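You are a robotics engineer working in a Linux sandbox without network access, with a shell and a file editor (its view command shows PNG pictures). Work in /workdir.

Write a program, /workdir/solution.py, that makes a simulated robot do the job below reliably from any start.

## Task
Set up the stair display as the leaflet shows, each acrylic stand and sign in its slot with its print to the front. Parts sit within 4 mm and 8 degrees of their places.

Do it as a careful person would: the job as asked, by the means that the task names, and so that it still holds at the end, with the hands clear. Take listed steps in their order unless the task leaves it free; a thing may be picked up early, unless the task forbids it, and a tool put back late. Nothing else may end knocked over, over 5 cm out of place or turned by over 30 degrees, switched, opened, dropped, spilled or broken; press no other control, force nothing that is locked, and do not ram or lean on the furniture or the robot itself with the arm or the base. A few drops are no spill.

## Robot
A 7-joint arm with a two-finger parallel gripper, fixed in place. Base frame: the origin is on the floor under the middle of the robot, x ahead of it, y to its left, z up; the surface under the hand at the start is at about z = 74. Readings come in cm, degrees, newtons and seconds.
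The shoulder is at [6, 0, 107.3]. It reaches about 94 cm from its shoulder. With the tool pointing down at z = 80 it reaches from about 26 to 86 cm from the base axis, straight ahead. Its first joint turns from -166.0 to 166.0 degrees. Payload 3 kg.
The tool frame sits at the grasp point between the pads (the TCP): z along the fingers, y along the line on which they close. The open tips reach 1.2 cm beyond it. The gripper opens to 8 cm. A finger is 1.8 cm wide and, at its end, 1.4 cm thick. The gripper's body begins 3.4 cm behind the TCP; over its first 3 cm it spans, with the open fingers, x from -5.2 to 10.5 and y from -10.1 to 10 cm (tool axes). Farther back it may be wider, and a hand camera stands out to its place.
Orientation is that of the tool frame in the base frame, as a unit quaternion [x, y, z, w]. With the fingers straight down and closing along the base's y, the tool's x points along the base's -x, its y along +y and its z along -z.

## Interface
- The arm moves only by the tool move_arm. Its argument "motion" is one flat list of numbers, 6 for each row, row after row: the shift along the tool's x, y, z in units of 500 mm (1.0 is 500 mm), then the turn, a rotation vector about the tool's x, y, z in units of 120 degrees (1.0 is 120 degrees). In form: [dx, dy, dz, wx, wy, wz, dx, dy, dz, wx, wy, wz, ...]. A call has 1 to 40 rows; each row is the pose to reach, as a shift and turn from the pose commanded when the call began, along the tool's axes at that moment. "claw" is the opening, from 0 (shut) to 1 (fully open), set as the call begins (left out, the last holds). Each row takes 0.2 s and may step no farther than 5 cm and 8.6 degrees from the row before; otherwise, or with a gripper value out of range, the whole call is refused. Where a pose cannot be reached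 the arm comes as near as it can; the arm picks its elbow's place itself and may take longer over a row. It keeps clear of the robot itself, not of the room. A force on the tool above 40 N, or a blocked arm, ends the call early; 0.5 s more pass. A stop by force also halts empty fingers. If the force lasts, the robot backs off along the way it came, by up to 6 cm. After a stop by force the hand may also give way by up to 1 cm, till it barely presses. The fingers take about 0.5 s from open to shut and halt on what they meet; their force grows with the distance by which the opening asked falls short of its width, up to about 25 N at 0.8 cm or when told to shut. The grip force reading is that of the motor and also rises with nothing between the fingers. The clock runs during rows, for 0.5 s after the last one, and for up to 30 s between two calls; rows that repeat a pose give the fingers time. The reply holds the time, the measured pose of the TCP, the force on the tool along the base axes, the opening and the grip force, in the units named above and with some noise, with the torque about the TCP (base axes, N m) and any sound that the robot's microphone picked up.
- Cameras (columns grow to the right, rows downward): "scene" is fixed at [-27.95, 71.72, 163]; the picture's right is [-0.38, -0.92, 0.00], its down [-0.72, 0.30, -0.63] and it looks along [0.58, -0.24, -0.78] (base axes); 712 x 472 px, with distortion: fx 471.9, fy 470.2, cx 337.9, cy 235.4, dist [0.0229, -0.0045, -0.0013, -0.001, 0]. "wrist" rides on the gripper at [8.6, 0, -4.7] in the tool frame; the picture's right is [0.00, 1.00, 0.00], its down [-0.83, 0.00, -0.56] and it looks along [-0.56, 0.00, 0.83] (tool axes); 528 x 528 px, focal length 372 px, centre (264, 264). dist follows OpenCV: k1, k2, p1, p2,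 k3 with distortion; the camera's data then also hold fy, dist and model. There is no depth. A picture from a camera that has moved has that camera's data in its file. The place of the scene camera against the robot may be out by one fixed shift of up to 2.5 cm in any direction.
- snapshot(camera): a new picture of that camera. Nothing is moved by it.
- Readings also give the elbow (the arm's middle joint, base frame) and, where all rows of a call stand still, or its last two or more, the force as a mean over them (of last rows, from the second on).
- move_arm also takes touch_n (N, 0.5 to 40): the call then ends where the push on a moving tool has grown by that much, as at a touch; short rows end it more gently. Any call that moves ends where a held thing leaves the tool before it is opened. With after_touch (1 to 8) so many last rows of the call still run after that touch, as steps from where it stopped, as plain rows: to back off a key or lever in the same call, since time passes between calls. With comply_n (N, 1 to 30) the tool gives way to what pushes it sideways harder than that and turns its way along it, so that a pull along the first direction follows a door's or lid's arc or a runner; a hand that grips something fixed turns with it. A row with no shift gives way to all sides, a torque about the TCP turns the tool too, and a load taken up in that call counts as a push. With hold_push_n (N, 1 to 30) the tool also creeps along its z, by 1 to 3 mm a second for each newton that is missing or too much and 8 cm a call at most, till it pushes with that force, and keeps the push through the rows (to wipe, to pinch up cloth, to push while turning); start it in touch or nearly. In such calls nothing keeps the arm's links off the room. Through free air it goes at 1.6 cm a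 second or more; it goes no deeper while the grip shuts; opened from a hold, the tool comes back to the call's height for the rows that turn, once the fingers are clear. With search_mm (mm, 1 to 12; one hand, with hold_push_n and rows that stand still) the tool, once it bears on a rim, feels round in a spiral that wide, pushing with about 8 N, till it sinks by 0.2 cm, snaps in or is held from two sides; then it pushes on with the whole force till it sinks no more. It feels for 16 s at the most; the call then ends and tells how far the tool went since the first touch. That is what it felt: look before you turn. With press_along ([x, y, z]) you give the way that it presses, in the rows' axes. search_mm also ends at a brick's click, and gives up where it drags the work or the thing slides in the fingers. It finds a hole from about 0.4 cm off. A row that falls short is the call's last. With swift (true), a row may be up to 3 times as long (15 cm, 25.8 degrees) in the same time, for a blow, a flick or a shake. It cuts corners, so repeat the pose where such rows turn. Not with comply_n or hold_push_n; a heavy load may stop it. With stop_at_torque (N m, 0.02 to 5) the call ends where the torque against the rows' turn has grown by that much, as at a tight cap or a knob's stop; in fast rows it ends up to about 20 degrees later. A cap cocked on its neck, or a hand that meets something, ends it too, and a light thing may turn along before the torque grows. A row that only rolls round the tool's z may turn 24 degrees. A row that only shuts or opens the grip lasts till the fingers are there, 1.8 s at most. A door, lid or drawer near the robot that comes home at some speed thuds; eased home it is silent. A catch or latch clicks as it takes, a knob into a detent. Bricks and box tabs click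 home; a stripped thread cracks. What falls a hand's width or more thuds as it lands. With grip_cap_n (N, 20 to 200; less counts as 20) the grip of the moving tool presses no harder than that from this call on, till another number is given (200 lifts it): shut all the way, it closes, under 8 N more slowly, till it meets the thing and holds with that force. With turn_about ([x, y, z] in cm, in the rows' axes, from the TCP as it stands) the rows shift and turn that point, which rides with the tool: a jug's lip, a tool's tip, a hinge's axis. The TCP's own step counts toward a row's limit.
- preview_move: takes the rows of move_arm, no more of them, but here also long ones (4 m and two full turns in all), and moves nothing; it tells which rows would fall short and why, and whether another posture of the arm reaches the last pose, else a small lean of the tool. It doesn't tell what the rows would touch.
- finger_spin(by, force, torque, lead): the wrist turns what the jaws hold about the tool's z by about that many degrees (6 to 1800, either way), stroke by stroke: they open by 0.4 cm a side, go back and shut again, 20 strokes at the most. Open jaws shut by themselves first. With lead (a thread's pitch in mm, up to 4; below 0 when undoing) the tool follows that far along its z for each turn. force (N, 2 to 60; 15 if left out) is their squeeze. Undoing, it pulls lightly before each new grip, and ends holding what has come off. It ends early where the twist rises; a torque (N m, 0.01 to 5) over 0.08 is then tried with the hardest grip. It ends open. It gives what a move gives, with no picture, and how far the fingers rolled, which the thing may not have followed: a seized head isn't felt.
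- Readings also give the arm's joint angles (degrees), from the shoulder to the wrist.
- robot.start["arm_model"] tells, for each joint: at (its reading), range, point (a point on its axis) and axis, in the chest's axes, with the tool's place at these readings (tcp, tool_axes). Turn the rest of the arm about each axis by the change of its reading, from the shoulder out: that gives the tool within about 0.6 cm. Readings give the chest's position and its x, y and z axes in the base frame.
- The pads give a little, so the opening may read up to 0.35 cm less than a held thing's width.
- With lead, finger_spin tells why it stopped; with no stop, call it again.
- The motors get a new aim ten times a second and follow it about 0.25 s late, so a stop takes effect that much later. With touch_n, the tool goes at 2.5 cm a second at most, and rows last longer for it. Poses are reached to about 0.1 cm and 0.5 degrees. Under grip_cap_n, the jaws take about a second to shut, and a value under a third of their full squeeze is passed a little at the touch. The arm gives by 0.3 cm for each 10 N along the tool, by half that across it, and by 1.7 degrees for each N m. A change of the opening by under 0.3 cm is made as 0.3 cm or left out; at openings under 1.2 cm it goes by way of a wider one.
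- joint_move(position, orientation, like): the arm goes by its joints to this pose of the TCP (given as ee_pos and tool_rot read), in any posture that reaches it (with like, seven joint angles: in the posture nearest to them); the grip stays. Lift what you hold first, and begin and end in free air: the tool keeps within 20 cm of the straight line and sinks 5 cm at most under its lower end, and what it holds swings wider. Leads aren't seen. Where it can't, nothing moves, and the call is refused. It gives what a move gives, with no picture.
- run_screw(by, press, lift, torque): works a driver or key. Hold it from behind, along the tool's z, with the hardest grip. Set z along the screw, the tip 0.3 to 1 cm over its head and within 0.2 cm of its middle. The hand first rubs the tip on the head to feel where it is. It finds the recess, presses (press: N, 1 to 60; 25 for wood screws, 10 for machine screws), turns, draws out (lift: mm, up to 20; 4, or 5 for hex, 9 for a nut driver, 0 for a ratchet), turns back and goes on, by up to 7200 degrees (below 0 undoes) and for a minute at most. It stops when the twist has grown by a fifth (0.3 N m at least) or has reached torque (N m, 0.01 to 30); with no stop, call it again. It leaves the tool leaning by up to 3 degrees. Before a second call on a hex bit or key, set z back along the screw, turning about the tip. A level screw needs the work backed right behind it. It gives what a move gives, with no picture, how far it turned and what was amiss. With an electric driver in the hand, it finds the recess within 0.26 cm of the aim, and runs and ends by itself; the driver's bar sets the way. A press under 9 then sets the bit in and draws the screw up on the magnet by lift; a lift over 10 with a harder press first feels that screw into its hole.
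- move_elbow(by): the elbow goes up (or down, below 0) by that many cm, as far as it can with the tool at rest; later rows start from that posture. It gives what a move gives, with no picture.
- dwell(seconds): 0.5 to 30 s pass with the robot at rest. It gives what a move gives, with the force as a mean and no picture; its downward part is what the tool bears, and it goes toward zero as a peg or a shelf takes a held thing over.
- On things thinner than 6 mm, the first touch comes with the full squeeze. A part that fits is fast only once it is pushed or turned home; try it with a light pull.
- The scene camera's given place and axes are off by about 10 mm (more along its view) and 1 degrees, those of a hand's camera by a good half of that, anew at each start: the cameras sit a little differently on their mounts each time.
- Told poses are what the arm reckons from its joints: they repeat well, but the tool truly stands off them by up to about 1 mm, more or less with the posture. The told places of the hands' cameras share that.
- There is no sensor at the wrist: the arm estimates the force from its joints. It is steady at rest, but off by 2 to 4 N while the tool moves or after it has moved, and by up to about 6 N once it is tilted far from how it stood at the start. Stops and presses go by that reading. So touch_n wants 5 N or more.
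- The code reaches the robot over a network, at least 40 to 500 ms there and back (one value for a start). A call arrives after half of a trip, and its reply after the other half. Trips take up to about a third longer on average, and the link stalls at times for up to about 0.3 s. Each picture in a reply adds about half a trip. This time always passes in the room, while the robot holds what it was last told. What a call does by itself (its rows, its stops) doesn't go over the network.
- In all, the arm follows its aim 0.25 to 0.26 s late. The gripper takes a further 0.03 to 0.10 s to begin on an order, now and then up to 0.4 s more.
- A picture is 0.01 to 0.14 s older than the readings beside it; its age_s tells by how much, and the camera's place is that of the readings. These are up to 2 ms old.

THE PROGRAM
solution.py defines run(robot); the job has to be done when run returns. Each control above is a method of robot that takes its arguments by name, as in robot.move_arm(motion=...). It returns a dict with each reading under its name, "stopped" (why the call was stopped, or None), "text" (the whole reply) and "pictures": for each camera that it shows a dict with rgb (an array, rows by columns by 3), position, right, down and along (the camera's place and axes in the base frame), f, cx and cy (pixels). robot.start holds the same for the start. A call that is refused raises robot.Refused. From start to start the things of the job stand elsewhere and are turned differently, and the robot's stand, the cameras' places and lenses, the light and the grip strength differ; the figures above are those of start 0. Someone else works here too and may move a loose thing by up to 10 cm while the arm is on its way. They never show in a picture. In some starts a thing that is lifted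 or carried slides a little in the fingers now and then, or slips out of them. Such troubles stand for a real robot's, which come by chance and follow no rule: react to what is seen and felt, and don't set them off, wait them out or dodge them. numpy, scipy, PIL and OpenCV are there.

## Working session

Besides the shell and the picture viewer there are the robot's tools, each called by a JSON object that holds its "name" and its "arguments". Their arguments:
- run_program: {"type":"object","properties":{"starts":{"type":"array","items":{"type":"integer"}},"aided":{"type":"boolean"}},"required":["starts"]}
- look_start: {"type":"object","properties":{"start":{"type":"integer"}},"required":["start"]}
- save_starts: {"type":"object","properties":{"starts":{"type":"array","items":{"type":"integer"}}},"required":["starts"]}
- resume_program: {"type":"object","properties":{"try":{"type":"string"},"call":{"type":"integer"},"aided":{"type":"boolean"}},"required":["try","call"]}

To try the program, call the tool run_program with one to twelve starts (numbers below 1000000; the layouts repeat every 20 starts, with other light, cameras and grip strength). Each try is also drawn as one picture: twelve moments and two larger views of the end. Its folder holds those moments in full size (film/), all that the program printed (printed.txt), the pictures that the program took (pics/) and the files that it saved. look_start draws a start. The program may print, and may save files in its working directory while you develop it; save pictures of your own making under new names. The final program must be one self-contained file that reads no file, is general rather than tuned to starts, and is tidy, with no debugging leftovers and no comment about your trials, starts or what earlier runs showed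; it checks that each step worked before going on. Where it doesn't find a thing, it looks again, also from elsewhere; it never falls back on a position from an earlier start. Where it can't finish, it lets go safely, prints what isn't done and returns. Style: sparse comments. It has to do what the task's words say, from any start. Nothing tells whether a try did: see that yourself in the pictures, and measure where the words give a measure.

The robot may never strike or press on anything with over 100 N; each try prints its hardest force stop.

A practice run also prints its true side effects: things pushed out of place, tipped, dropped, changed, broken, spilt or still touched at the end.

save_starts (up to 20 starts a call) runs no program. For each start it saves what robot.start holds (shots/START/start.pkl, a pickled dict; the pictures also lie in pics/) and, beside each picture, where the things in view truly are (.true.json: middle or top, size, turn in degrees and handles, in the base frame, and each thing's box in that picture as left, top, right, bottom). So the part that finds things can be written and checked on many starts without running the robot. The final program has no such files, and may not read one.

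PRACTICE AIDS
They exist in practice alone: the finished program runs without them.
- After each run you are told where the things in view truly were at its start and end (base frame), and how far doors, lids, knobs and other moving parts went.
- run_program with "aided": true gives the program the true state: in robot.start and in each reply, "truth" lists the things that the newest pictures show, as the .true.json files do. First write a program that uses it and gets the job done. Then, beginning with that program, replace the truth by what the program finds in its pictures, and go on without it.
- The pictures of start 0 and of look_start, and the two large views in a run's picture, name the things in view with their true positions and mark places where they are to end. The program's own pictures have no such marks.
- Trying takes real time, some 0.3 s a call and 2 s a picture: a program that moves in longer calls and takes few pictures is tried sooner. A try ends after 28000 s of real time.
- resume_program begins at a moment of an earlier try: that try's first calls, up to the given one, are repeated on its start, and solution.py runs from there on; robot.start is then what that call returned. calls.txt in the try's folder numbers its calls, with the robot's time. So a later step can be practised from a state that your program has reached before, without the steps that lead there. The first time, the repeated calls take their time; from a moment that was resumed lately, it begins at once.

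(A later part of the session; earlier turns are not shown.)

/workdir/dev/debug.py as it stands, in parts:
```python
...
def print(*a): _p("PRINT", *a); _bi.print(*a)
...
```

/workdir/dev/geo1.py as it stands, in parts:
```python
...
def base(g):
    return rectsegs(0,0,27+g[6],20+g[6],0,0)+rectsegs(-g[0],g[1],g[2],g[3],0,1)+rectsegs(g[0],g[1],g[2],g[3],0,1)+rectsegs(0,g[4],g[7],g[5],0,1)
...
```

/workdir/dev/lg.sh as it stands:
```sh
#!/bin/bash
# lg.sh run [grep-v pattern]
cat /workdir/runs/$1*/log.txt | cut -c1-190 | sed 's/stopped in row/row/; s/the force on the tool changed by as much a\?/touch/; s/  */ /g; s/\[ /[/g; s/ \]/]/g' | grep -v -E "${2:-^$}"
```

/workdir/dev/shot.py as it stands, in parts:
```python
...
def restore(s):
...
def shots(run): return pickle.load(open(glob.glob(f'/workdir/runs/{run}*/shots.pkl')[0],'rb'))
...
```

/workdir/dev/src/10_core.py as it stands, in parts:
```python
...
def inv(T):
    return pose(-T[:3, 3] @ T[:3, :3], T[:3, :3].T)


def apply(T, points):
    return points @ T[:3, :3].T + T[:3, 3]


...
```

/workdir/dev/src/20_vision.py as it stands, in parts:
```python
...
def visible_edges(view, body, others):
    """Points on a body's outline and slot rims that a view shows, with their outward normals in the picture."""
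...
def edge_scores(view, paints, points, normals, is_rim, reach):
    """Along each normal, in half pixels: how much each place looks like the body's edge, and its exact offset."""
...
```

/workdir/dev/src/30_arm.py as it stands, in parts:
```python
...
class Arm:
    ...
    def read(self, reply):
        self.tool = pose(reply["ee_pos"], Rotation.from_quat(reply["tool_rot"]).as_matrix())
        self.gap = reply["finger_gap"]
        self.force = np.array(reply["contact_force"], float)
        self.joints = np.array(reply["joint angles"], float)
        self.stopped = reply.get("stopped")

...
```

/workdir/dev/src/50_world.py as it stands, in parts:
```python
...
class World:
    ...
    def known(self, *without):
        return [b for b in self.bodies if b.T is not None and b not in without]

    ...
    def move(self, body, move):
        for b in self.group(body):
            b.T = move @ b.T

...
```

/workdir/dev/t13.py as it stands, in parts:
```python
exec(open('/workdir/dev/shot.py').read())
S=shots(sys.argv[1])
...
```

{"name": "run_program", "arguments": {"starts": [0,8,30,36], "aided": true}}

```text
start 0: the program ran to its end; ended at 655 s after 361 calls; force stops 0; side effects: none; picture: runs/012_start0/film.png
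truly, at the start (base frame, cm): display base middle [46.6, 53.7, 75.1], turned 36.0 degrees; stepped side panel middle [35.7, 77.5, 80.6], turned -34.0 degrees; stepped side panel middle [39.1, 82.4, 80.6], turned -34.0 degrees; slotted shelf middle [7.8, 62.7, 74.5], turned -44.0 degrees; slotted shelf middle [15.3, 64.1, 74.5], turned -45.0 degrees; slotted shelf middle [22.1, 72.1, 74.5], turned -32.0 degrees; frog acrylic stand middle [58.6, 21.8, 77.9], turned -46.0 degrees; price sign middle [69.5, 21.2, 77.7], turned -46.0 degrees; bird acrylic stand middle [58.5, 32.7, 77.7], turned -46.0 degrees; cat acrylic stand middle [58.7, 10.8, 78.0], turned -46.0 degrees; rabbit acrylic stand middle [64.0, 27.0, 78.3], turned -46.0 degrees; bear acrylic stand middle [47.6, 22.4, 77.9], turned -46.0 degrees; cloud acrylic stand middle [64.1, 16.0, 77.7], turned -46.0 degrees; star acrylic stand middle [53.2, 16.6, 78.0], turned -46.0 degrees; fish acrylic stand middle [53.1, 27.5, 77.7], turned -46.0 degrees; name plate middle [69.3, 32.0, 77.0], turned -46.0 degrees
truly, at the end (base frame, cm): display base middle [46.6, 53.7, 75.1], turned 36.0 degrees; stepped side panel middle [37.2, 48.3, 80.4], turned 126.0 degrees; stepped side panel middle [54.6, 61.0, 80.4], turned 126.0 degrees; slotted shelf middle [46.1, 54.5, 81.9], turned -144.0 degrees; slotted shelf middle [42.9, 58.6, 85.5], turned -144.0 degrees; slotted shelf middle [49.2, 50.3, 78.3], turned -144.0 degrees; frog acrylic stand middle [44.0, 46.6, 80.6], turned 36.0 degrees; price sign middle [49.1, 50.3, 80.5], turned 36.0 degrees; bird acrylic stand middle [54.4, 54.1, 80.5], turned 36.0 degrees; cat acrylic stand middle [40.9, 50.7, 84.4], turned 36.0 degrees; rabbit acrylic stand middle [46.1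, 54.5, 84.7], turned 36.0 degrees; bear acrylic stand middle [51.3, 58.2, 84.2], turned 36.0 degrees; cloud acrylic stand middle [37.8, 54.9, 87.7], turned 36.0 degrees; star acrylic stand middle [42.9, 58.7, 88.0], turned 36.0 degrees; fish acrylic stand middle [48.2, 62.4, 87.7], turned 36.0 degrees; name plate middle [51.6, 46.9, 76.8], turned 36.0 degrees
side panel: the side panel slipped out of the fingers
The display is set up.

start 8: the program ran to its end; ended at 598 s after 348 calls; force stops 0; side effects: none; picture: runs/012_start8/film.png
truly, at the start (base frame, cm): display base middle [38.2, 42.2, 75.1], turned -121.0 degrees; stepped side panel middle [32.4, 74.6, 80.6], turned -41.0 degrees; slotted shelf middle [1.9, 57.5, 74.5], turned -44.0 degrees; slotted shelf middle [7.8, 62.3, 74.5], turned -46.0 degrees; slotted shelf middle [18.5, 63.2, 74.5], turned -37.0 degrees; frog acrylic stand middle [62.6, 20.6, 77.9], turned -72.0 degrees; price sign middle [72.2, 15.3, 77.7], turned -72.0 degrees; bird acrylic stand middle [67.4, 30.5, 77.7], turned -72.0 degrees; cat acrylic stand middle [57.9, 10.8, 78.0], turned -72.0 degrees; rabbit acrylic stand middle [69.8, 22.9, 78.3], turned -72.0 degrees; bear acrylic stand middle [53.0, 26.0, 77.9], turned -72.0 degrees; cloud acrylic stand middle [65.0, 13.0, 77.7], turned -72.0 degrees; star acrylic stand middle [55.5, 18.4, 78.0], turned -72.0 degrees; fish acrylic stand middle [60.2, 28.2, 77.7], turned -72.0 degrees; name plate middle [76.7, 25.1, 77.0], turned -72.0 degrees; large slotted block middle [65.5, 21.5, 75.0], turned -72.0 degrees
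truly, at the end (base frame, cm): display base middle [38.1, 42.2, 75.1], turned -121.0 degrees; stepped side panel middle [44.8, 50.8, 80.4], turned -31.0 degrees; stepped side panel middle [33.6, 32.4, 80.4], turned -31.0 degrees; slotted shelf middle [43.4, 39.1, 85.5], turned -121.0 degrees; slotted shelf middle [39.0, 41.8, 81.9], turned -121.0 degrees; slotted shelf middle [34.5, 44.4, 78.3], turned 59.0 degrees; frog acrylic stand middle [37.8, 49.9, 80.6], turned -121.0 degrees; price sign middle [34.5, 44.4, 80.5], turned -121.0 degrees; bird acrylic stand middle [31.2, 38.9, 80.5], turned -121.0 degrees; cat acrylic stand middle [42.3, 47.2, 84.4], turned -121.0 degrees; rabbit acrylic stand middle [39.0, 41.8, 84.7], turned -121.0 degrees; bear acrylic stand middle [35.6, 36.3, 84.2], turned -121.0 degrees; cloud acrylic stand middle [46.8, 44.6, 87.7], turned -121.0 degrees; star acrylic stand middle [43.4, 39.1, 88.0], turned -121.0 degrees; fish acrylic stand middle [40.1, 33.6, 87.7], turned -121.0 degrees; name plate middle [30.6, 46.8, 77.7], turned -121.0 degrees
name plate: it does not go in
name plate: it did not stay in its slot
name plate: no way to grip it
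name plate: no way to grip it
name plate: no way to grip it
name plate: no way to grip it
name plate: no way to grip it
name plate: no way to grip it
name plate: no way to grip it
name plate: no way to grip it
Not in place: name plate

start 30: the program ran to its end; ended at 1142 s after 643 calls; force stops 0; side effects: none; picture: runs/012_start30/film.png
truly, at the start (base frame, cm): display base middle [51.3, 18.6, 75.1], turned 96.0 degrees; stepped side panel middle [71.9, 40.5, 80.6], turned -86.0 degrees; stepped side panel middle [77.8, 40.9, 80.6], turned -86.0 degrees; slotted shelf middle [42.1, 53.3, 74.5], turned -84.0 degrees; slotted shelf middle [50.8, 54.4, 74.5], turned -89.0 degrees; slotted shelf middle [62.0, 49.0, 74.5], turned -87.0 degrees; frog acrylic stand middle [60.4, -12.8, 77.9], turned -95.0 degrees; price sign middle [67.2, -21.3, 77.7], turned -95.0 degrees; bird acrylic stand middle [68.5, -5.4, 77.7], turned -95.0 degrees; cat acrylic stand middle [52.3, -20.2, 78.0], turned -95.0 degrees; rabbit acrylic stand middle [67.8, -13.4, 78.3], turned -95.0 degrees; bear acrylic stand middle [53.5, -4.2, 77.9], turned -95.0 degrees; cloud acrylic stand middle [59.7, -20.7, 77.7], turned -95.0 degrees; star acrylic stand middle [52.9, -12.2, 78.0], turned -95.0 degrees; fish acrylic stand middle [61.0, -4.8, 77.7], turned -95.0 degrees; name plate middle [75.1, -13.9, 77.0], turned -95.0 degrees
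truly, at the end (base frame, cm): display base middle [51.4, 18.6, 75.1], turned 96.0 degrees; stepped side panel middle [49.0, 29.2, 80.4], turned -174.0 degrees; stepped side panel middle [51.4, 7.8, 80.4], turned -174.0 degrees; slotted shelf middle [50.5, 18.6, 81.9], turned -84.0 degrees; slotted shelf middle [45.3, 18.0, 85.5], turned -84.0 degrees; slotted shelf middle [55.6, 19.1, 78.3], turned -84.0 degrees; frog acrylic stand middle [56.3, 12.8, 80.6], turned 96.0 degrees; price sign middle [55.6, 19.2, 80.5], turned 97.0 degrees; bird acrylic stand middle [54.9, 25.5, 80.5], turned 96.0 degrees; cat acrylic stand middle [51.2, 12.2, 84.4], turned 96.0 degrees; rabbit acrylic stand middle [50.5, 18.6, 84.7], turned 96.0 degrees; bear acrylic stand middle [49.8, 24.9, 84.2], turned 96.0 degrees; cloud acrylic stand middle [46.0, 11.6, 87.7], turned 96.0 degrees; star acrylic stand middle [45.3, 18.0, 88.0], turned 96.0 degrees; fish acrylic stand middle [44.6, 24.4, 87.7], turned 96.0 degrees; name plate middle [59.8, 19.5, 76.8], turned 96.0 degrees
name plate: its place has moved
name plate: its place has moved
name plate: its place has moved
name plate: its place has moved
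name plate: its place has moved
name plate: its place has moved
name plate: its place has moved
name plate: its place has moved
name plate: its place has moved
it does not go in
The display is set up.

start 36: the program ran to its end; ended at 648 s after 382 calls; force stops 0; side effects: none; picture: runs/012_start36/film.png
truly, at the start (base frame, cm): display base middle [62.5, 17.6, 75.1], turned 175.0 degrees; stepped side panel middle [75.7, 51.1, 80.6], turned -120.0 degrees; stepped side panel middle [80.9, 48.1, 80.6], turned -120.0 degrees; slotted shelf middle [45.4, 67.0, 74.5], turned -99.0 degrees; slotted shelf middle [43.3, 30.0, 74.5], turned 85.0 degrees; slotted shelf middle [60.6, 57.4, 74.5], turned -85.0 degrees; frog acrylic stand middle [56.6, -10.5, 77.9], turned -100.0 degrees; price sign middle [62.5, -19.7, 77.7], turned -100.0 degrees; bird acrylic stand middle [65.4, -4.0, 77.7], turned -100.0 degrees; cat acrylic stand middle [47.8, -17.0, 78.0], turned -100.0 degrees; rabbit acrylic stand middle [64.0, -11.9, 78.3], turned -100.0 degrees; bear acrylic stand middle [50.6, -1.3, 77.9], turned -100.0 degrees; cloud acrylic stand middle [55.2, -18.4, 77.7], turned -100.0 degrees; star acrylic stand middle [49.2, -9.2, 78.0], turned -100.0 degrees; fish acrylic stand middle [58.0, -2.7, 77.7], turned -100.0 degrees; name plate middle [71.1, -13.2, 77.0], turned -100.0 degrees
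truly, at the end (base frame, cm): display base middle [62.6, 17.8, 75.1], turned 176.0 degrees; stepped side panel middle [73.3, 15.9, 80.4], turned -94.0 degrees; stepped side panel middle [51.7, 17.4, 80.4], turned -94.0 degrees; slotted shelf middle [62.5, 16.8, 81.9], turned -4.0 degrees; slotted shelf middle [62.9, 22.0, 78.3], turned -4.0 degrees; slotted shelf middle [62.2, 11.6, 85.5], turned -4.0 degrees; frog acrylic stand middle [69.3, 21.6, 80.6], turned 176.0 degrees; price sign middle [62.9, 22.0, 80.5], turned 176.0 degrees; bird acrylic stand middle [56.5, 22.4, 80.5], turned 176.0 degrees; cat acrylic stand middle [68.9, 16.4, 84.4], turned 176.0 degrees; rabbit acrylic stand middle [62.6, 16.8, 84.7], turned 176.0 degrees; bear acrylic stand middle [56.2, 17.2, 84.2], turned 176.0 degrees; cloud acrylic stand middle [68.5, 11.1, 87.7], turned 176.0 degrees; star acrylic stand middle [62.2, 11.6, 88.0], turned 176.0 degrees; fish acrylic stand middle [55.7, 12.0, 87.7], turned 176.0 degrees; name plate middle [63.2, 26.3, 76.8], turned 176.0 degrees
shelf: the base is not where it was
The display is set up.
```

```bash
cd /workdir; for s in 0 8 30 36; do tail -1 runs/012_start$s/log.txt; done; dev/lg.sh 012_start8 | grep -A48 'STEP name' | head -75
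```

```text
[361 655s p87] real 687 cpu 39
[348 598s p83] real 688 cpu 65
[643 1142s p147] real 1324 cpu 76
[382 648s p87] real 753 cpu 41
[259 426s p63] STEP name plate c5.1 w0.5 tcp[0. 3.8 0.] tilt0/10 -> front True rel0.9/10
[261 433s p64] fit tray+1 v1 q0.69/0.93 n113 [-0.02 0.01 -0.02] [-0. 0. -0.]
[261 433s p64] fit name plate+0 v1 q0.52/0.54 n67 [0. 0.01 -0.01] [-0.1 -0.2 0.1]
[265 440s p64] picked gap 0.42 q [4. 59. 23. 71. -25. 55. -76.]
[267 445s p65] held truth-est [0.07 -0.05 0.04] tilt 10
[267 445s p65] fit name plate+0 v1 q0.43/0.45 n69 [-0.03 0.02 -0.01] [-0.1 -0.1 -0.1]
[267 445s p65] fit base+14 v1 q0.64/0.88 n557 [0. -0.03 0.] [0. 0. -0.]
[270 451s p66] held truth-est [0.15 -0.03 -0.21] tilt 10
[270 451s p66] fit name plate+0 v1 q0.34/0.37 n72 [-0.09 0. -0.04] [0.2 -0.1 -0.1]
[270 451s p66] fit base+14 v1 q0.60/0.77 n177 [-0.01 0. 0.01] [0. 0. 0.1]
[272 454s p66] stop: row 5: touch [] [30.4, 47.04, 80.0] [0.3, 0.7, 2.7] 0.42
[273 456s p66] stop: row 4: touch [] [30.37, 47.04, 80.0] [0.7, 0.0, 2.1] 0.42
[273 456s p66] insert False left 0.72 of 0.49 off [-0.02 -0.16] [0.7 0. 2.1]
[277 461s p66] stop: row 7: touch [] [30.28, 47.04, 79.73] [-1.1, 0.6, 2.9] 0.42
[278 462s p66] insert False left 0.24 of 0.49 off [0.04 0.02] [-0.7 0. 6.9]
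[282 465s p67] held truth-est [0.16 -0.03 -0.2] tilt 10
[282 465s p67] fit name plate+0 v1 q0.33/0.38 n73 [-0.09 0. -0.04] [0.2 -0. -0.1]
[282 465s p67] fit base+14 v1 q0.61/0.76 n173 [0.01 -0.02 0.02] [-0. 0. -0.]
[284 469s p67] insert False left 0.21 of 0.49 off [-0.06 -0.05] [0. -0.9 6.6]
[288 472s p68] held truth-est [0.1 -0.05 -0.2] tilt 10
[288 472s p68] fit name plate+0 v1 q0.32/0.36 n73 [-0.08 0. -0.05] [0.2 0.2 -0.1]
[288 472s p68] fit base+14 v1 q0.62/0.78 n174 [0. 0.01 -0.] [0. 0. 0.]
[290 476s p68] stop: row 6: touch [] [30.34, 47.09, 79.88] [0.3, 0.7, -0.4] 0.42
[291 478s p68] stop: row 4: touch [] [30.32, 47.09, 79.87] [0.0, -0.1, 0.0] 0.42
[291 478s p68] insert False left 0.57 of 0.49 off [0.07 -0.08] [0. -0.1 0.]
[295 481s p69] held truth-est [0.12 -0.01 -0.22] tilt 10
[295 481s p69] fit name plate+0 v1 q0.33/0.36 n72 [-0.08 0. -0.04] [0.3 -0.1 -0.1]
[295 481s p69] fit base+14 v1 q0.60/0.79 n176 [0.01 0.02 0.] [-0. 0. 0.]
[297 484s p69] stop: row 4: touch [] [30.43, 46.89, 80.06] [0.4, 0.1, 0.2] 0.42
[298 485s p69] stop: row 4: touch [] [30.42, 46.94, 80.02] [-0.8, -0.4, 0.3] 0.42
[298 485s p69] insert False left 0.72 of 0.49 off [0.01 -0.13] [-0.8 -0.4 0.3]
[302 490s p69] stop: row 7: touch [] [30.27, 47.02, 79.55] [2.8, -0.7, 3.0] 0.42
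[303 491s p69] insert False left 0.22 of 0.49 off [-0. -0.11] [1.6 -0.3 7.7]
[304 492s p69] PRINT name plate: it does not go in
[306 498s p70] held truth-est [0.04 -0.05 -0.13] tilt 0
[306 498s p70] fit name plate+0 v1 q0.37/0.41 n73 [-0.09 -0. -0.05] [0.1 -0.1 -0.1]
[306 498s p70] fit tray+0 v1 q0.92/0.91 n38 [0.01 -0.01 -0.01] [-0. -0. 0.]
[309 504s p70] stop: row 11: touch [] [76.61, 25.31, 78.85] [-2.6, -0.1, 3.1] 0.42
[310 505s p70] insert True left 0.16 of 1.0 off [-0.03 -0.12] [-1. -1.6 5.2]
[313 509s p71] fit tray+1 v1 q0.69/0.93 n111 [-0.06 0.02 -0.01] [-0. 0. -0.1]
[313 509s p71] fit name plate+0 v1 q0.56/0.57 n64 [-0.01 0.01 -0.] [-0.4 -0.2 -0.]
[314 509s p71] STEP name plate c5.1 w0.5 tcp[0. 3.8 0.] tilt0/10 -> front True rel0.9/10
[316 511s p72] fit tray+1 v1 q0.68/0.91 n112 [-0.03 0.01 -0.01] [-0. 0. -0.]
[316 511s p72] fit name plate+0 v1 q0.54/0.55 n67 [0. 0.01 -0.01] [-0.3 -0.1 0.]
[320 518s p72] picked gap 0.42 q [4. 59. 22. 71. -24. 55. -77.]
[322 523s p73] held truth-est [0.06 -0.14 -0.01] tilt 10
[322 523s p73] fit name plate+0 v1 q0.42/0.45 n71 [-0.07 0.02 0.] [-0.2 -0.2 -0.1]
[322 523s p73] fit base+14 v1 q0.65/0.87 n562 [-0.03 -0.02 -0.01] [0. 0. -0.1]
[325 529s p74] held truth-est [0.06 -0.07 -0.02] tilt 10
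[325 529s p74] fit name plate+0 v1 q0.36/0.40 n71 [-0.06 0.02 0.] [-0.1 0. -0.1]
[325 529s p74] fit base+14 v1 q0.62/0.77 n179 [0.02 0.01 0.02] [-0. 0. 0.1]
[327 533s p74] stop: row 7: touch [] [30.25, 46.98, 79.65] [-0.4, 1.2, 0.8] 0.42
[328 534s p74] insert True left 0.03 of 0.49 off [-0.06 0.01] [-0.9 -0.4 2.3]
[331 537s p75] fit base+15 v1 q0.59/0.88 n481 [0. -0.01 -0.02] [0. 0. 0.]
[331 537s p75] fit name plate+0 v1 q0.03/0.03 n53 [-0. -0. 0.] [-0. 0. 0.]
[331 537s p75] fault name plate lost
[333 540s p76] fit base+15 v2 q0.59/0.83 n1109 [0.01 0.01 -0.01] [-0. 0. -0.]
[333 540s p76] fit name plate+0 v2 q0.06/0.06 n118 [0. -0.06 -0.] [0.5 0. -0.2]
[333 540s p76] fault name plate lost
[333 540s p76] SEARCH name plate [30.7 46.6 76.7]
[339 550s p79] fit base+14 v3 q0.62/0.56 n2660 [-0.03 0.02 -0.01] [-0. -0. -0.]
[339 550s p79] fit tray+0 v3 q0.00/0.00 n0 [0. 0. 0.] [0. 0. 0.]
[339 550s p79] fit rack+0 v3 q0.80/0.79 n159 [-0.06 -0.01 0.] [-0. -0. -0.1]
[339 550s p79] pose_from name plate [30.18 46.97 77.63] [51.2 -90.5 -92.2] 0.61
[343 560s p81] pose_from name plate [30.19 46.98 77.81] [-52.8 92.2 -90.9] 0.52
[343 560s p81] found name plate [30.19 46.98 77.81] [-52.8 92.2 -90.9] None [{'name': 'name plate', 'centre': [30.6, 46.8, 77.7], 'size': [10.0, 0.5, 4.0], 'yaw': -121.0, 'tilt': 11, 'foot_
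[343 560s p81] PRINT name plate: it did not stay in its slot
[343 560s p81] PRINT name plate: no way to grip it
[343 560s p81] PRINT name plate: no way to grip it
[343 560s p81] PRINT name plate: no way to grip it
[343 560s p81] PRINT name plate: no way to grip it
[343 560s p81] PRINT name plate: no way to grip it
[343 560s p81] PRINT name plate: no way to grip it
[343 560s p81] PRINT name plate: no way to grip it
[343 560s p81] PRINT name plate: no way to grip it
```

```bash
cd /workdir && python3 dev/shot.py 012_start8 a 64,66,75,76,80,81 1.3 3;  dev/lg.sh 012_start30 'truth' | grep -A22 'STEP name' | head -30
```

```text
[267 505s p64] STEP name plate c5.1 w0.5 tcp[0. 3.8 0.] tilt0/10 -> front True rel0.9/10
[270 517s p65] fit tray+1 v1 q0.60/0.54 n161 [-0.02 0.06 -0.01] [-0. -0. 0.1]
[270 517s p65] fit name plate+0 v1 q0.64/0.63 n107 [-0.01 -0.01 0.] [-0.1 0.1 -0.]
[274 524s p65] picked gap 0.43 q [2. 49. -17. 88. 17. 46. 74.]
[276 531s p66] fit name plate+0 v1 q0.65/0.65 n67 [-0.03 -0.04 -0.36] [0.1 0.7 0.]
[276 531s p66] fit base+14 v1 q0.62/0.84 n441 [-0.05 -0.03 0.02] [0. -0. -0.]
[279 536s p67] fit name plate+0 v1 q0.59/0.62 n67 [-0.01 -0. -0.02] [-0.1 -0.4 -0.]
[279 536s p67] fit base+14 v1 q0.39/0.66 n150 [0.01 0.02 0.] [-0. -0. -0.]
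[279 536s p67] fit base+14 v1 q0.37/0.79 n153 [-0.04 0.01 -0.] [-0. 0. -0.1]
[281 540s p68] detect base [51.36 18.6 76.23] [0.2 0.3 96.3]
[281 540s p68] PRINT name plate: its place has moved
[283 547s p69] fit name plate+0 v1 q0.67/0.71 n67 [-0. -0. 0.01] [0.2 -0. 0.1]
[283 547s p69] fit tray+0 v1 q0.93/0.93 n48 [-0.02 0.01 0.01] [-0. 0. -0.]
[286 553s p69] insert True left 0.07 of 1.0 off [-0.01 -0.05] [-1.8 -0.8 4.3]
[289 556s p70] fit tray+1 v1 q0.58/0.93 n163 [-0.02 0.02 -0.01] [-0. 0. -0.]
[289 556s p70] fit name plate+0 v1 q0.63/0.62 n107 [0. -0.03 0.] [0.2 -0. -0.1]
[290 556s p70] STEP name plate c5.1 w0.5 tcp[0. 3.8 0.] tilt0/10 -> front True rel0.9/10
[292 560s p71] fit tray+1 v1 q0.60/0.60 n161 [-0.03 0.03 -0.] [-0. -0. -0.1]
[292 560s p71] fit name plate+0 v1 q0.63/0.63 n107 [0. -0.01 0.] [0. 0.1 -0.1]
[296 567s p71] picked gap 0.43 q [-23. 49. 15. 88. -16. 46. -88.]
[298 571s p72] fit name plate+0 v1 q0.66/0.66 n67 [0.02 -0.04 0.03] [0.5 0.2 0.]
[298 571s p72] fit base+14 v1 q0.64/0.83 n452 [-0.02 -0.03 0.01] [0. -0. 0.1]
[301 576s p73] fit name plate+0 v1 q0.59/0.62 n67 [-0.01 0. -0.01] [-0.1 -0.2 0.]
[301 576s p73] fit base+14 v1 q0.43/0.71 n137 [0.03 -0. -0.02] [-0. -0. -0.]
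[301 576s p73] fit base+14 v1 q0.42/0.86 n139 [-0.03 -0.02 -0.02] [0. -0. -0.2]
[303 580s p74] detect base [51.37 18.6 76.23] [0.2 0.3 96.3]
[303 580s p74] PRINT name plate: its place has moved
[305 587s p75] fit name plate+0 v1 q0.68/0.71 n67 [-0. 0. 0.02] [-0. 0.2 0.1]
[305 587s p75] fit tray+0 v1 q0.93/0.93 n47 [-0.01 -0.02 0.] [-0. 0. 0.1]
[308 593s p75] insert True left 0.04 of 1.0 off [-0.01 0.02] [-1.1 0.2 5.4]
```

View /workdir/v/a.png

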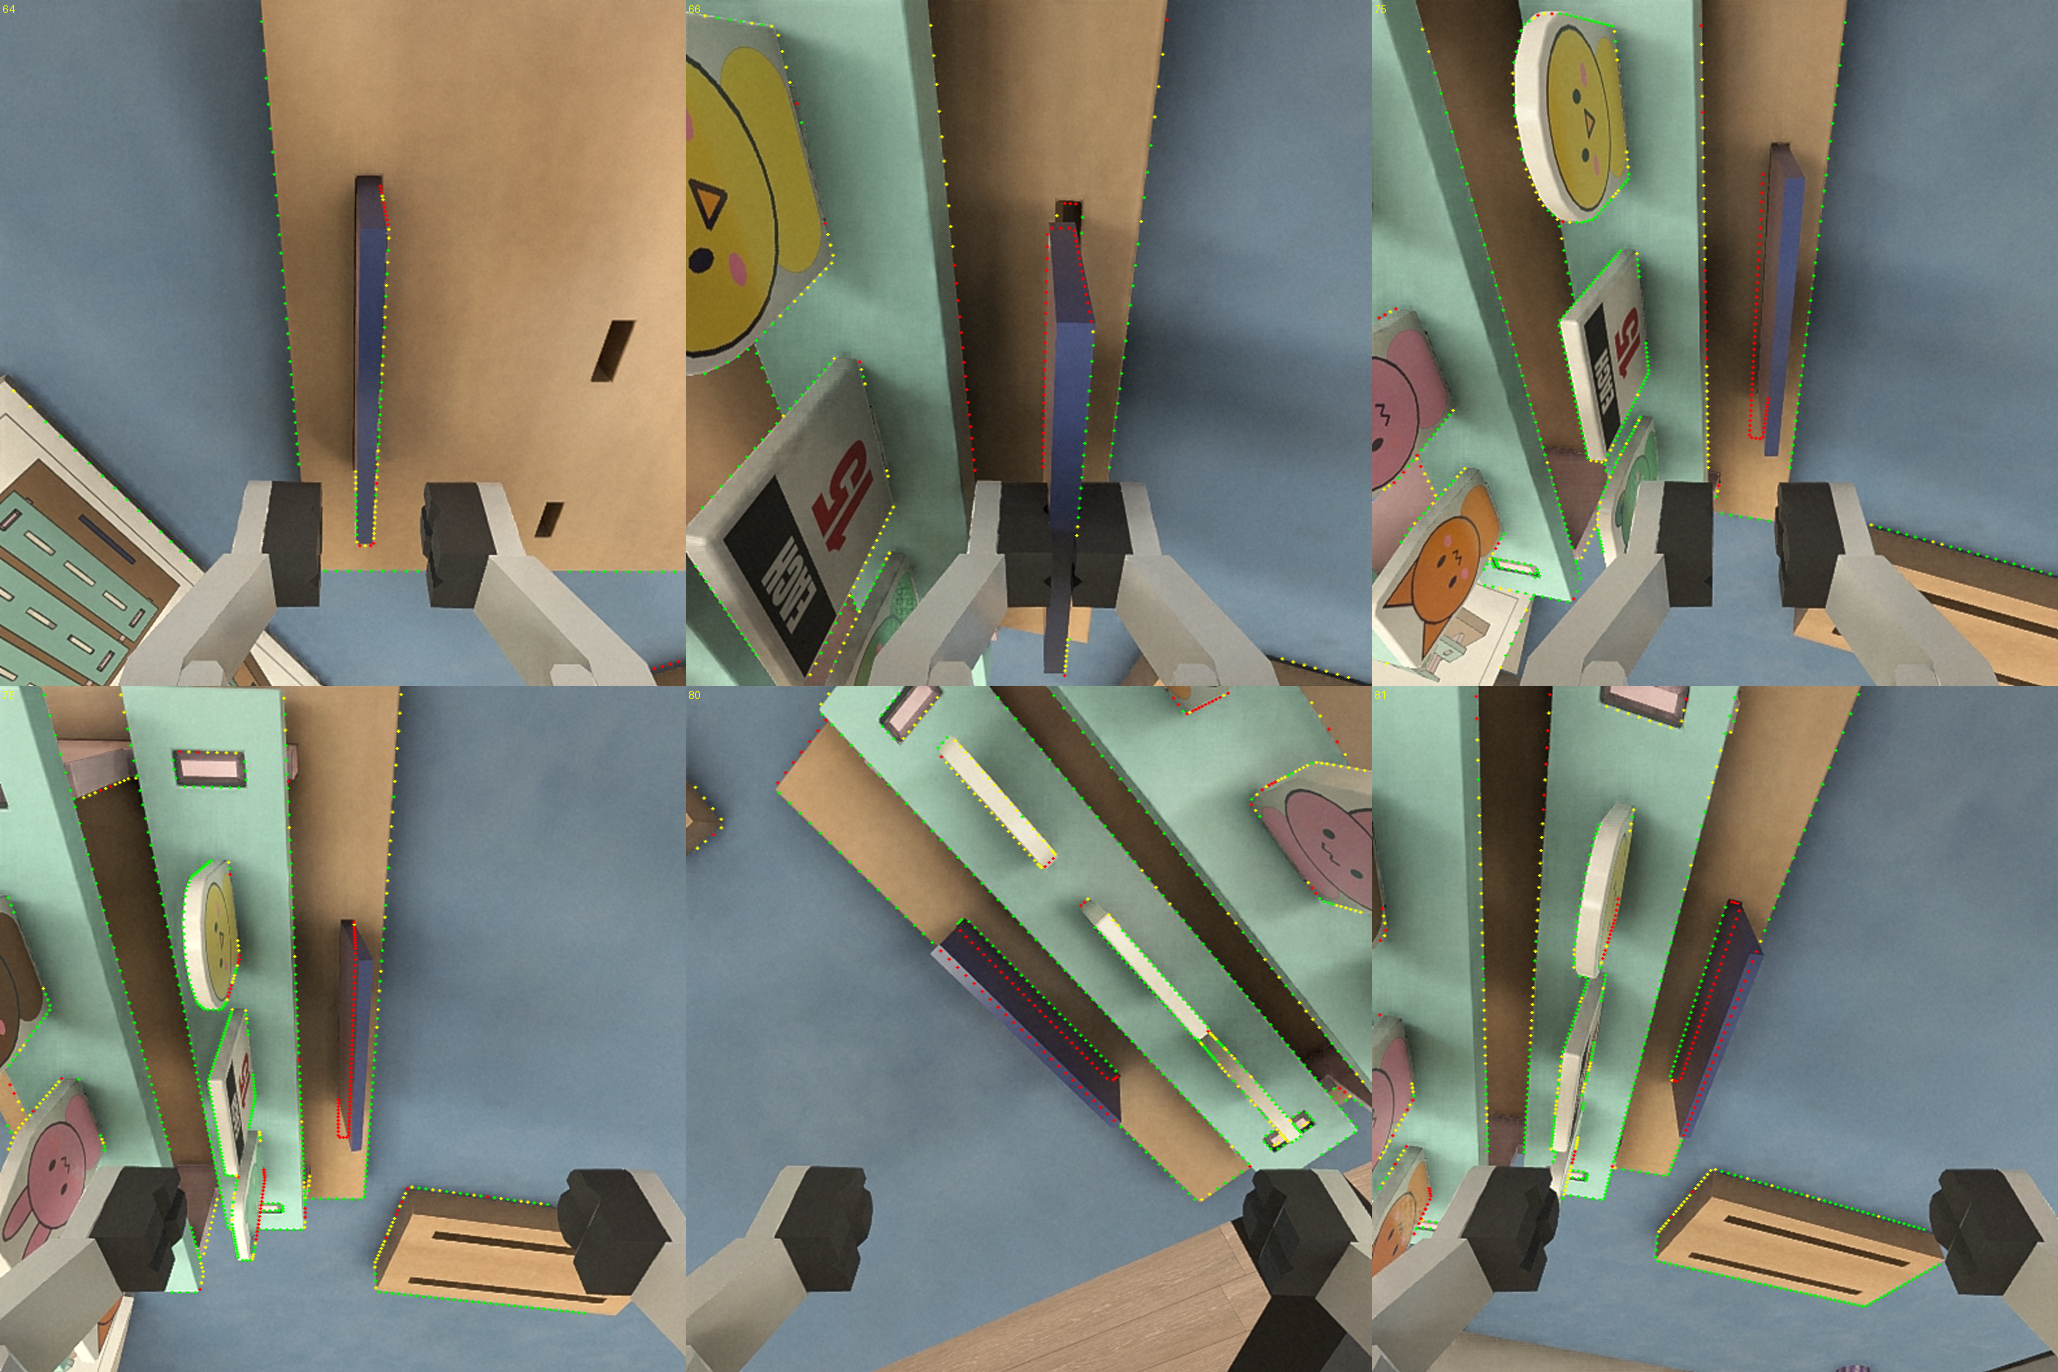

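```bash
cd /workdir && dev/lg.sh 012_start36 'truth|detect' | sed -n '1,75p'; echo; dev/lg.sh 012_start0 'truth|detect| fit ' | sed -n '1,32p'
```

```text
[21 48s p10] survey mount [-0.03 -0.43 0.58] [-0.1 -0.8 0.4] base [62.44 17.58 76.19] [0. 0. 175.3] bare 1210 [5, 1, 3, 2, 7, 0, 4, 8, 6]
[22 48s p10] STEP side panel c0.5 w0.8 tcp[5.7 9.8 0.] tilt15/15 -> ('groove', -1) True rel0.0/0
[24 52s p11] fit rack+2 v1 q0.81/0.74 n280 [0.01 -0.01 -0.01] [-0. 0. -0.1]
[24 52s p11] fit side panel+0 v1 q0.88/0.85 n97 [0. -0.01 -0.] [0. 0.1 0.]
[28 59s p11] picked gap 0.8 q [28. 57. 8. 65. 0. 44. -28.]
[30 63s p12] fit side panel+0 v1 q0.90/0.90 n57 [-0.02 -0.03 -0.01] [0.1 0.5 0.1]
[30 63s p12] fit base+0 v1 q0.87/0.87 n177 [0.01 -0.12 -0.01] [0. -0. 0.1]
[33 69s p12] stop: row 9: touch [] [72.68, 9.96, 85.7] [-1.0, 1.4, 1.6] 0.8
[34 71s p12] stop: row 6: touch [] [72.73, 9.86, 85.47] [-2.3, -2.1, 1.6] 0.8
[35 73s p12] stop: row 8: touch [] [72.71, 9.7, 84.72] [-0.5, 1.8, -0.6] 0.8
[35 73s p12] insert True left 0.16 of 1.4 off [0.27 -0.1] [-0.5 1.8 -0.6]
[38 76s p13] fit base+1 v1 q0.72/0.76 n275 [-0.1 -0.02 0.] [0. -0. 0.4]
[38 76s p13] fit side panel+0 v1 q0.83/0.85 n100 [0.03 -0.02 0.37] [-0.1 3.6 0.]
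[38 76s p13] fault side panel high
[40 79s p14] fit base+1 v2 q0.77/0.79 n634 [0. -0.03 -0.01] [-0. -0. 0.1]
[40 79s p14] fit side panel+0 v2 q0.78/0.80 n180 [0.07 -0.01 0.47] [-0. 4.3 -0.1]
[40 79s p14] fault side panel high
[40 79s p14] PRESS side panel
[42 89s p14] stop: row 25: touch [] [73.28, 15.73, 84.23] [0.9, -0.5, 1.3] 0.0
[47 97s p15] fit base+1 v1 q0.33/0.94 n133 [0.03 -0.03 -0.] [0. 0. -0.]
[47 97s p15] fit side panel+0 v1 q0.82/0.82 n106 [-0.03 -0.02 0.04] [-0.2 0. -0.1]
[48 97s p15] STEP side panel c1.5 w0.8 tcp[5.7 9.8 0.] tilt15/15 -> ('groove', 1) True rel0.0/0
[50 100s p16] fit rack+1 v1 q0.84/0.87 n221 [-0.09 -0.02 0.] [0. -0. 0.1]
[50 100s p16] fit side panel+0 v1 q0.86/0.83 n97 [0.01 -0. -0.01] [-0. 0.1 0.]
[54 108s p16] picked gap 0.8 q [24. 68. 13. 46. -4. 54. -31.]
[56 112s p17] fit side panel+0 v1 q0.80/0.79 n61 [-0.03 -0.03 -0.02] [-0. 1.1 0.1]
[56 112s p17] fit base+1 v1 q0.91/0.90 n180 [0.01 -0.16 -0.01] [0. 0. -0.]
[59 117s p17] stop: row 9: touch [] [51.3, 11.75, 85.66] [-0.9, 0.9, 0.6] 0.8
[60 119s p17] stop: row 6: touch [] [51.27, 11.63, 85.45] [-2.0, -2.6, 2.2] 0.8
[61 121s p17] stop: row 4: touch [] [51.31, 11.64, 85.43] [-1.1, -1.6, 1.9] 0.8
[61 121s p17] insert True left 0.72 of 1.4 off [0. -0.06] [-1.1 -1.6 1.9]
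[64 124s p18] fit base+2 v1 q0.80/0.91 n282 [0. -0.01 0.01] [0. -0. -0.]
[64 124s p18] fit side panel+0 v1 q0.71/0.71 n100 [0.01 -0.01 0.01] [0.1 0.2 0.2]
[65 124s p18] STEP shelf c0.1 w4.4 tcp[0.1 0. 0.5] tilt12/12 -> ('step', 0) True rel0.0/0
[67 128s p19] fit shelf+0 v1 q0.91/0.90 n148 [0.01 -0.02 -0.03] [-0. -0. -0.]
[71 135s p19] picked gap 4.35 q [14. 29. 24. 132. -37. 35. -17.]
[73 139s p20] fit shelf+0 v1 q0.78/0.76 n89 [-0.02 -0.02 -0.64] [-0.2 -0.3 0.1]
[73 139s p20] fit base+2 v1 q0.88/0.92 n53 [-0.01 0.11 -0.] [-0. 0. 0.1]
[76 143s p21] fit shelf+0 v1 q0.81/0.78 n89 [-0. 0. -0.] [-0.3 -0. -0.1]
[76 143s p21] fit base+2 v1 q0.94/0.93 n78 [0. -0.02 -0.02] [0. 0. 0.1]
[78 147s p21] stop: row 9: touch [] [63.07, 21.96, 80.58] [0.4, -0.9, 1.4] 4.31
[79 149s p21] stop: row 5: touch [] [63.06, 21.99, 80.56] [0.6, -2.2, 0.0] 4.31
[79 149s p21] insert False left 0.63 of 1.0 off [0.05 -0.02] [0.6 -2.2 0.]
[83 152s p22] fit shelf+0 v1 q0.79/0.76 n91 [0.06 0.01 0.04] [-0.5 3.4 -0.]
[83 152s p22] fit base+2 v1 q0.95/0.95 n64 [-0.02 -0.01 -0.01] [0. 0. -0.]
[85 156s p22] stop: row 9: touch [] [62.89, 21.95, 80.53] [0.7, -0.9, 2.6] 4.33
[86 158s p22] stop: row 6: touch [] [62.86, 21.96, 80.52] [1.4, -1.4, 1.0] 4.33
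[86 158s p22] insert False left 0.64 of 1.0 off [0.18 -0.06] [1.4 -1.4 1.]
[90 161s p23] fit shelf+0 v1 q0.83/0.82 n92 [0.06 0.01 0.03] [-0.3 2.8 0.1]
[90 161s p23] fit base+2 v1 q0.93/0.95 n55 [0.01 0. -0.01] [0. 0. -0.]
[92 165s p23] stop: row 9: touch [] [62.98, 21.98, 80.51] [0.1, -0.5, 2.7] 4.33
[93 167s p23] stop: row 5: touch [] [63.0, 21.97, 80.5] [0.1, 0.7, 1.9] 4.33
[93 167s p23] insert False left 0.67 of 1.0 off [0.07 -0.03] [0.1 0.7 1.9]
[97 171s p24] fit shelf+0 v1 q0.80/0.78 n95 [0.05 0.01 0.] [-0.3 2.8 0.2]
[97 171s p24] fit base+2 v1 q0.96/0.96 n55 [0. 0.01 -0.01] [0. 0. -0.]
[99 174s p24] stop: row 7: touch [] [62.7, 21.96, 80.73] [1.1, -0.4, -0.7] 4.33
[100 176s p24] stop: row 7: touch [] [62.76, 21.98, 80.46] [-0.5, -0.1, 1.5] 4.33
[101 178s p24] stop: row 6: touch [] [62.79, 21.96, 80.45] [0.1, 0.0, 1.7] 4.33
[101 178s p24] insert False left 0.63 of 1.0 off [-0.05 -0.04] [0.1 0. 1.7]
[105 182s p25] fit shelf+0 v1 q0.78/0.76 n97 [0.06 0. 0.03] [0.1 3.2 0.]
[105 182s p25] fit base+2 v1 q0.92/0.93 n49 [-0.06 0.02 0.02] [-0. 0. -0.]
[107 185s p25] stop: row 7: touch [] [62.87, 22.11, 80.88] [1.5, -0.1, 0.8] 4.33
[108 187s p25] stop: row 6: touch [] [62.89, 22.11, 80.85] [0.9, 0.2, 1.8] 4.33
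[108 187s p25] insert False left 1.04 of 1.0 off [-0.05 0.03] [0.9 0.2 1.8]
[112 190s p26] fit shelf+0 v1 q0.73/0.71 n103 [0.09 0. 0.01] [0.3 4.8 -0.2]
[112 190s p26] fit base+2 v1 q0.94/0.94 n29 [-0.01 -0.01 0.] [-0. 0. -0.]
[114 195s p26] stop: row 11: touch [] [62.71, 21.96, 79.91] [0.8, 0.0, 2.5] 4.33
[114 195s p26] insert True left 0.12 of 1.0 off [0.02 0.08] [0.8 0. 2.5]
[117 198s p27] fit base+3 v1 q0.76/0.65 n324 [0.06 0.04 0.03] [-0. -0. -0.]
[117 198s p27] fit shelf+0 v1 q0.90/0.90 n190 [0.01 -0.01 -0.01] [-0.4 -0.1 -0.]
[118 198s p27] STEP shelf c0.2 w4.4 tcp[-0.1 0. 0.5] tilt12/12 -> ('step', 1) True rel0.0/0
[120 202s p28] fit shelf+0 v1 q0.87/0.87 n162 [-0.18 0.04 -0.05] [-0. -0. 0.]
[124 209s p28] picked gap 4.35 q [40. 64. 25. 73. -27. 38. -10.]
[126 214s p29] fit shelf+0 v1 q0.54/0.57 n63 [-0.05 -0.03 -0.26] [0. 0.3 0.]
[126 214s p29] fit base+3 v1 q0.60/0.00 n7 [0.02 -0.04 0.] [0. 0. -0.1]

[22 57s p10] survey mount [-0.11 0.12 0.23] [0.1 -0. -0.7] base [46.57 53.72 76.21] [0. 0. 36.4] bare 1066 [5, 1, 3, 2, 7, 0, 4, 8, 6]
[23 57s p10] STEP side panel c1.1 w5.2 tcp[5.2 9.8 -0.1] tilt20/20 -> ('groove', -1) True rel0.0/0
[29 71s p11] picked gap 5.17 q [39. 66. 44. 66. -58. 47. -144.]
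[34 83s p12] stop: row 7: touch [] [34.24, 52.6, 86.76] [-0.6, -0.1, 0.1] 5.16
[35 84s p12] stop: row 5: touch [] [34.29, 52.63, 86.76] [-1.8, 0.3, 2.2] 5.16
[35 84s p12] insert False left 1.44 of 1.4 off [0.36 -0.01] [-1.8 0.3 2.2]
[41 91s p13] stop: row 7: touch [] [34.19, 52.64, 86.73] [-0.7, 0.2, 0.2] 5.16
[42 93s p13] stop: row 5: touch [] [34.23, 52.65, 86.73] [-1.1, -1.4, 1.0] 5.16
[42 93s p13] insert False left 1.41 of 1.4 off [0.37 0.03] [-1.1 -1.4 1.]
[48 100s p14] stop: row 7: touch [] [34.2, 52.7, 86.71] [-1.0, 0.2, 0.2] 5.16
[49 102s p14] stop: row 5: touch [] [34.23, 52.65, 86.71] [-0.9, 0.0, 0.5] 5.16
[49 102s p14] insert False left 1.38 of 1.4 off [0.33 -0.07] [-0.9 0. 0.5]
[55 109s p15] stop: row 6: touch [] [34.27, 52.49, 86.7] [-1.4, -0.9, 1.1] 5.16
[56 111s p15] stop: row 5: touch [] [34.32, 52.53, 86.71] [-1.1, 1.0, -0.8] 5.16
[56 111s p15] insert False left 1.41 of 1.4 off [0.32 0.02] [-1.1 1. -0.8]
[62 118s p16] stop: row 8: touch [] [34.04, 52.49, 86.71] [-2.1, -0.7, 0.6] 5.16
[63 120s p16] stop: row 5: touch [] [34.12, 52.51, 86.62] [-1.0, 1.5, -1.8] 5.16
[64 122s p16] insert True left -0.01 of 1.4 off [-0.03 0.07] [-0.7 -0.9 2.7]
[68 126s p17] STEP side panel c14.3 w5.2 tcp[5.2 9.9 -0.2] tilt34/34 -> ('groove', 1) False rel0.0/0
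[74 141s p18] picked gap 5.21 q [46. 74. 37. 51. -61. 35. -144.]
[75 142s p18] stop: row 6: the held thing left the tool; the commande [] [49.81, 71.71, 87.96] [0.3, -0.8, 1.2] 0.0
[75 142s p18] PRINT side panel: the side panel slipped out of the fingers
[76 144s p18] SEARCH side panel [45.8 75. 83.7]
[82 156s p21] pose_from side panel [43.38 71.11 76.64] [-1.797e+02 2.000e+00 1.000e-01] 0.84
[86 169s p23] pose_from side panel [43.37 71.1 76.63] [-179.4 2.1 -0.2] 0.85
[86 169s p23] found side panel [43.37 71.1 76.59] [180. -2.1 -0.] None [{'name': 'stepped side panel', 'centre': [43.4, 71.1, 76.6], 'size': [15.6, 0.8, 11.2], 'yaw': -1.0, 'tilt': 90, 
[87 169s p23] STEP side panel c17.0 w5.2 tcp[5.2 9. -1.1] tilt48/42 -> ('rack', -1) False rel0.0/0
[94 187s p24] picked gap 5.17 q [33. 65. 35. 82. 45. 4. 87.]
[99 199s p25] stop: row 7: touch [] [30.85, 79.56, 85.15] [0.2, -0.6, 2.3] 5.17
[100 201s p25] stop: row 6: touch [] [30.87, 79.57, 85.06] [0.7, -0.7, 0.9] 5.16
[101 204s p25] insert True left 0.06 of 1.2 off [-0.05 -0.05] [0.2 -0.9 4.]
[105 207s p26] STEP side panel c1.5 w5.2 tcp[5.2 9.8 0.1] tilt20/20 -> ('groove', 1) True rel0.0/0
```

```bash
cd /workdir && cat > dev/t14.py <<'E'
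exec(open('/workdir/dev/shot.py').read())
# per-edge residuals of the base in views
S=shots(sys.argv[1]); anchor=S[10]['poses'][0]
groups={'L top':(0,-13.5,0),'R top':(0,13.5,0),'F top':(1,-10,0),'B top':(1,10,0),'L bot':(0,-13.5,-2.2),'R bot':(0,13.5,-2.2),'F bot':(1,-10,-2.2),'B bot':(1,10,-2.2),
 'g-11.2':(0,-11.24,0),'g-10.4':(0,-10.36,0),'g10.4':(0,10.36,0),'g11.2':(0,11.24,0),'gF':(1,-6.65,0),'gB':(1,9.05,0),'sF':(1,-8.775,0),'sB':(1,-8.225,0)}
print('   ',*[f'{g:>6}' for g in groups])
for i in map(int,sys.argv[2].split(',')):
    v,w=restore(S[i-1]); v.camera=v.told@S[-1]['mount']; w.move(w.base,anchor@inv(w.base.T))
    p,n,rim=visible_edges(v,w.base,w.known(w.base)); sc,ex=edge_scores(v,w.base.paints,p,n,rim,7)
    k=(sc/(1+(np.clip(ex,-20,20)/5)**2)).argmax(1); o=ex[np.arange(len(k)),k]; q=sc[np.arange(len(k)),k]
    L=apply(inv(w.base.T),p); out=[]
    for g,(ax,val,z) in groups.items():
        m=(abs(L[:,ax]-val)<.003)&(abs(L[:,2]-z)<.003)&(q>.15)
        out.append(f"{np.median(o[m]):6.1f}" if m.sum() else '      ')
    print(f'{i:3}',*out, np.round(apply(inv(w.base.T),v.eye),0))
E
python3 dev/t14.py 012_start36 1,2,3,4,5,6,7,8,12,13,17,18; python3 dev/t14.py 011_start2 1,2,3,5,6,7,8,12,13,21,22;  python3 dev/t14.py 012_start0 1,2,3,5,6,7,8,12,13,14,17; python3 dev/shot.py 012_start36 a 12,17,21,22 1.5 2
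```

```text
     L top  R top  F top  B top  L bot  R bot  F bot  B bot g-11.2 g-10.4  g10.4  g11.2     gF     gB     sF     sB
     L top  R top  F top  B top  L bot  R bot  F bot  B bot g-11.2 g-10.4  g10.4  g11.2     gF     gB     sF     sB
     L top  R top  F top  B top  L bot  R bot  F bot  B bot g-11.2 g-10.4  g10.4  g11.2     gF     gB     sF     sBTraceback (most recent call last):
  File "/workdir/dev/t14.py", line 8, in <module>
    v,w=restore(S[i-1]); v.camera=v.told@S[-1]['mount']; w.move(w.base,anchor@inv(w.base.T))
                                                                              ~~~^^^^^^^^^^
  File "src", line 42, in inv
TypeError: 'NoneType' object is not subscriptable
Traceback (most recent call last):
  File "/workdir/dev/t14.py", line 8, in <module>
    v,w=restore(S[i-1]); v.camera=v.told@S[-1]['mount']; w.move(w.base,anchor@inv(w.base.T))
                                                                              ~~~^^^^^^^^^^
  File "src", line 42, in inv
TypeError: 'NoneType' object is not subscriptable
Traceback (most recent call last):
  File "/workdir/dev/t14.py", line 8, in <module>
    v,w=restore(S[i-1]); v.camera=v.told@S[-1]['mount']; w.move(w.base,anchor@inv(w.base.T))
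                                                                              ~~~^^^^^^^^^^
  File "src", line 42, in inv
TypeError: 'NoneType' object is not subscriptable
```

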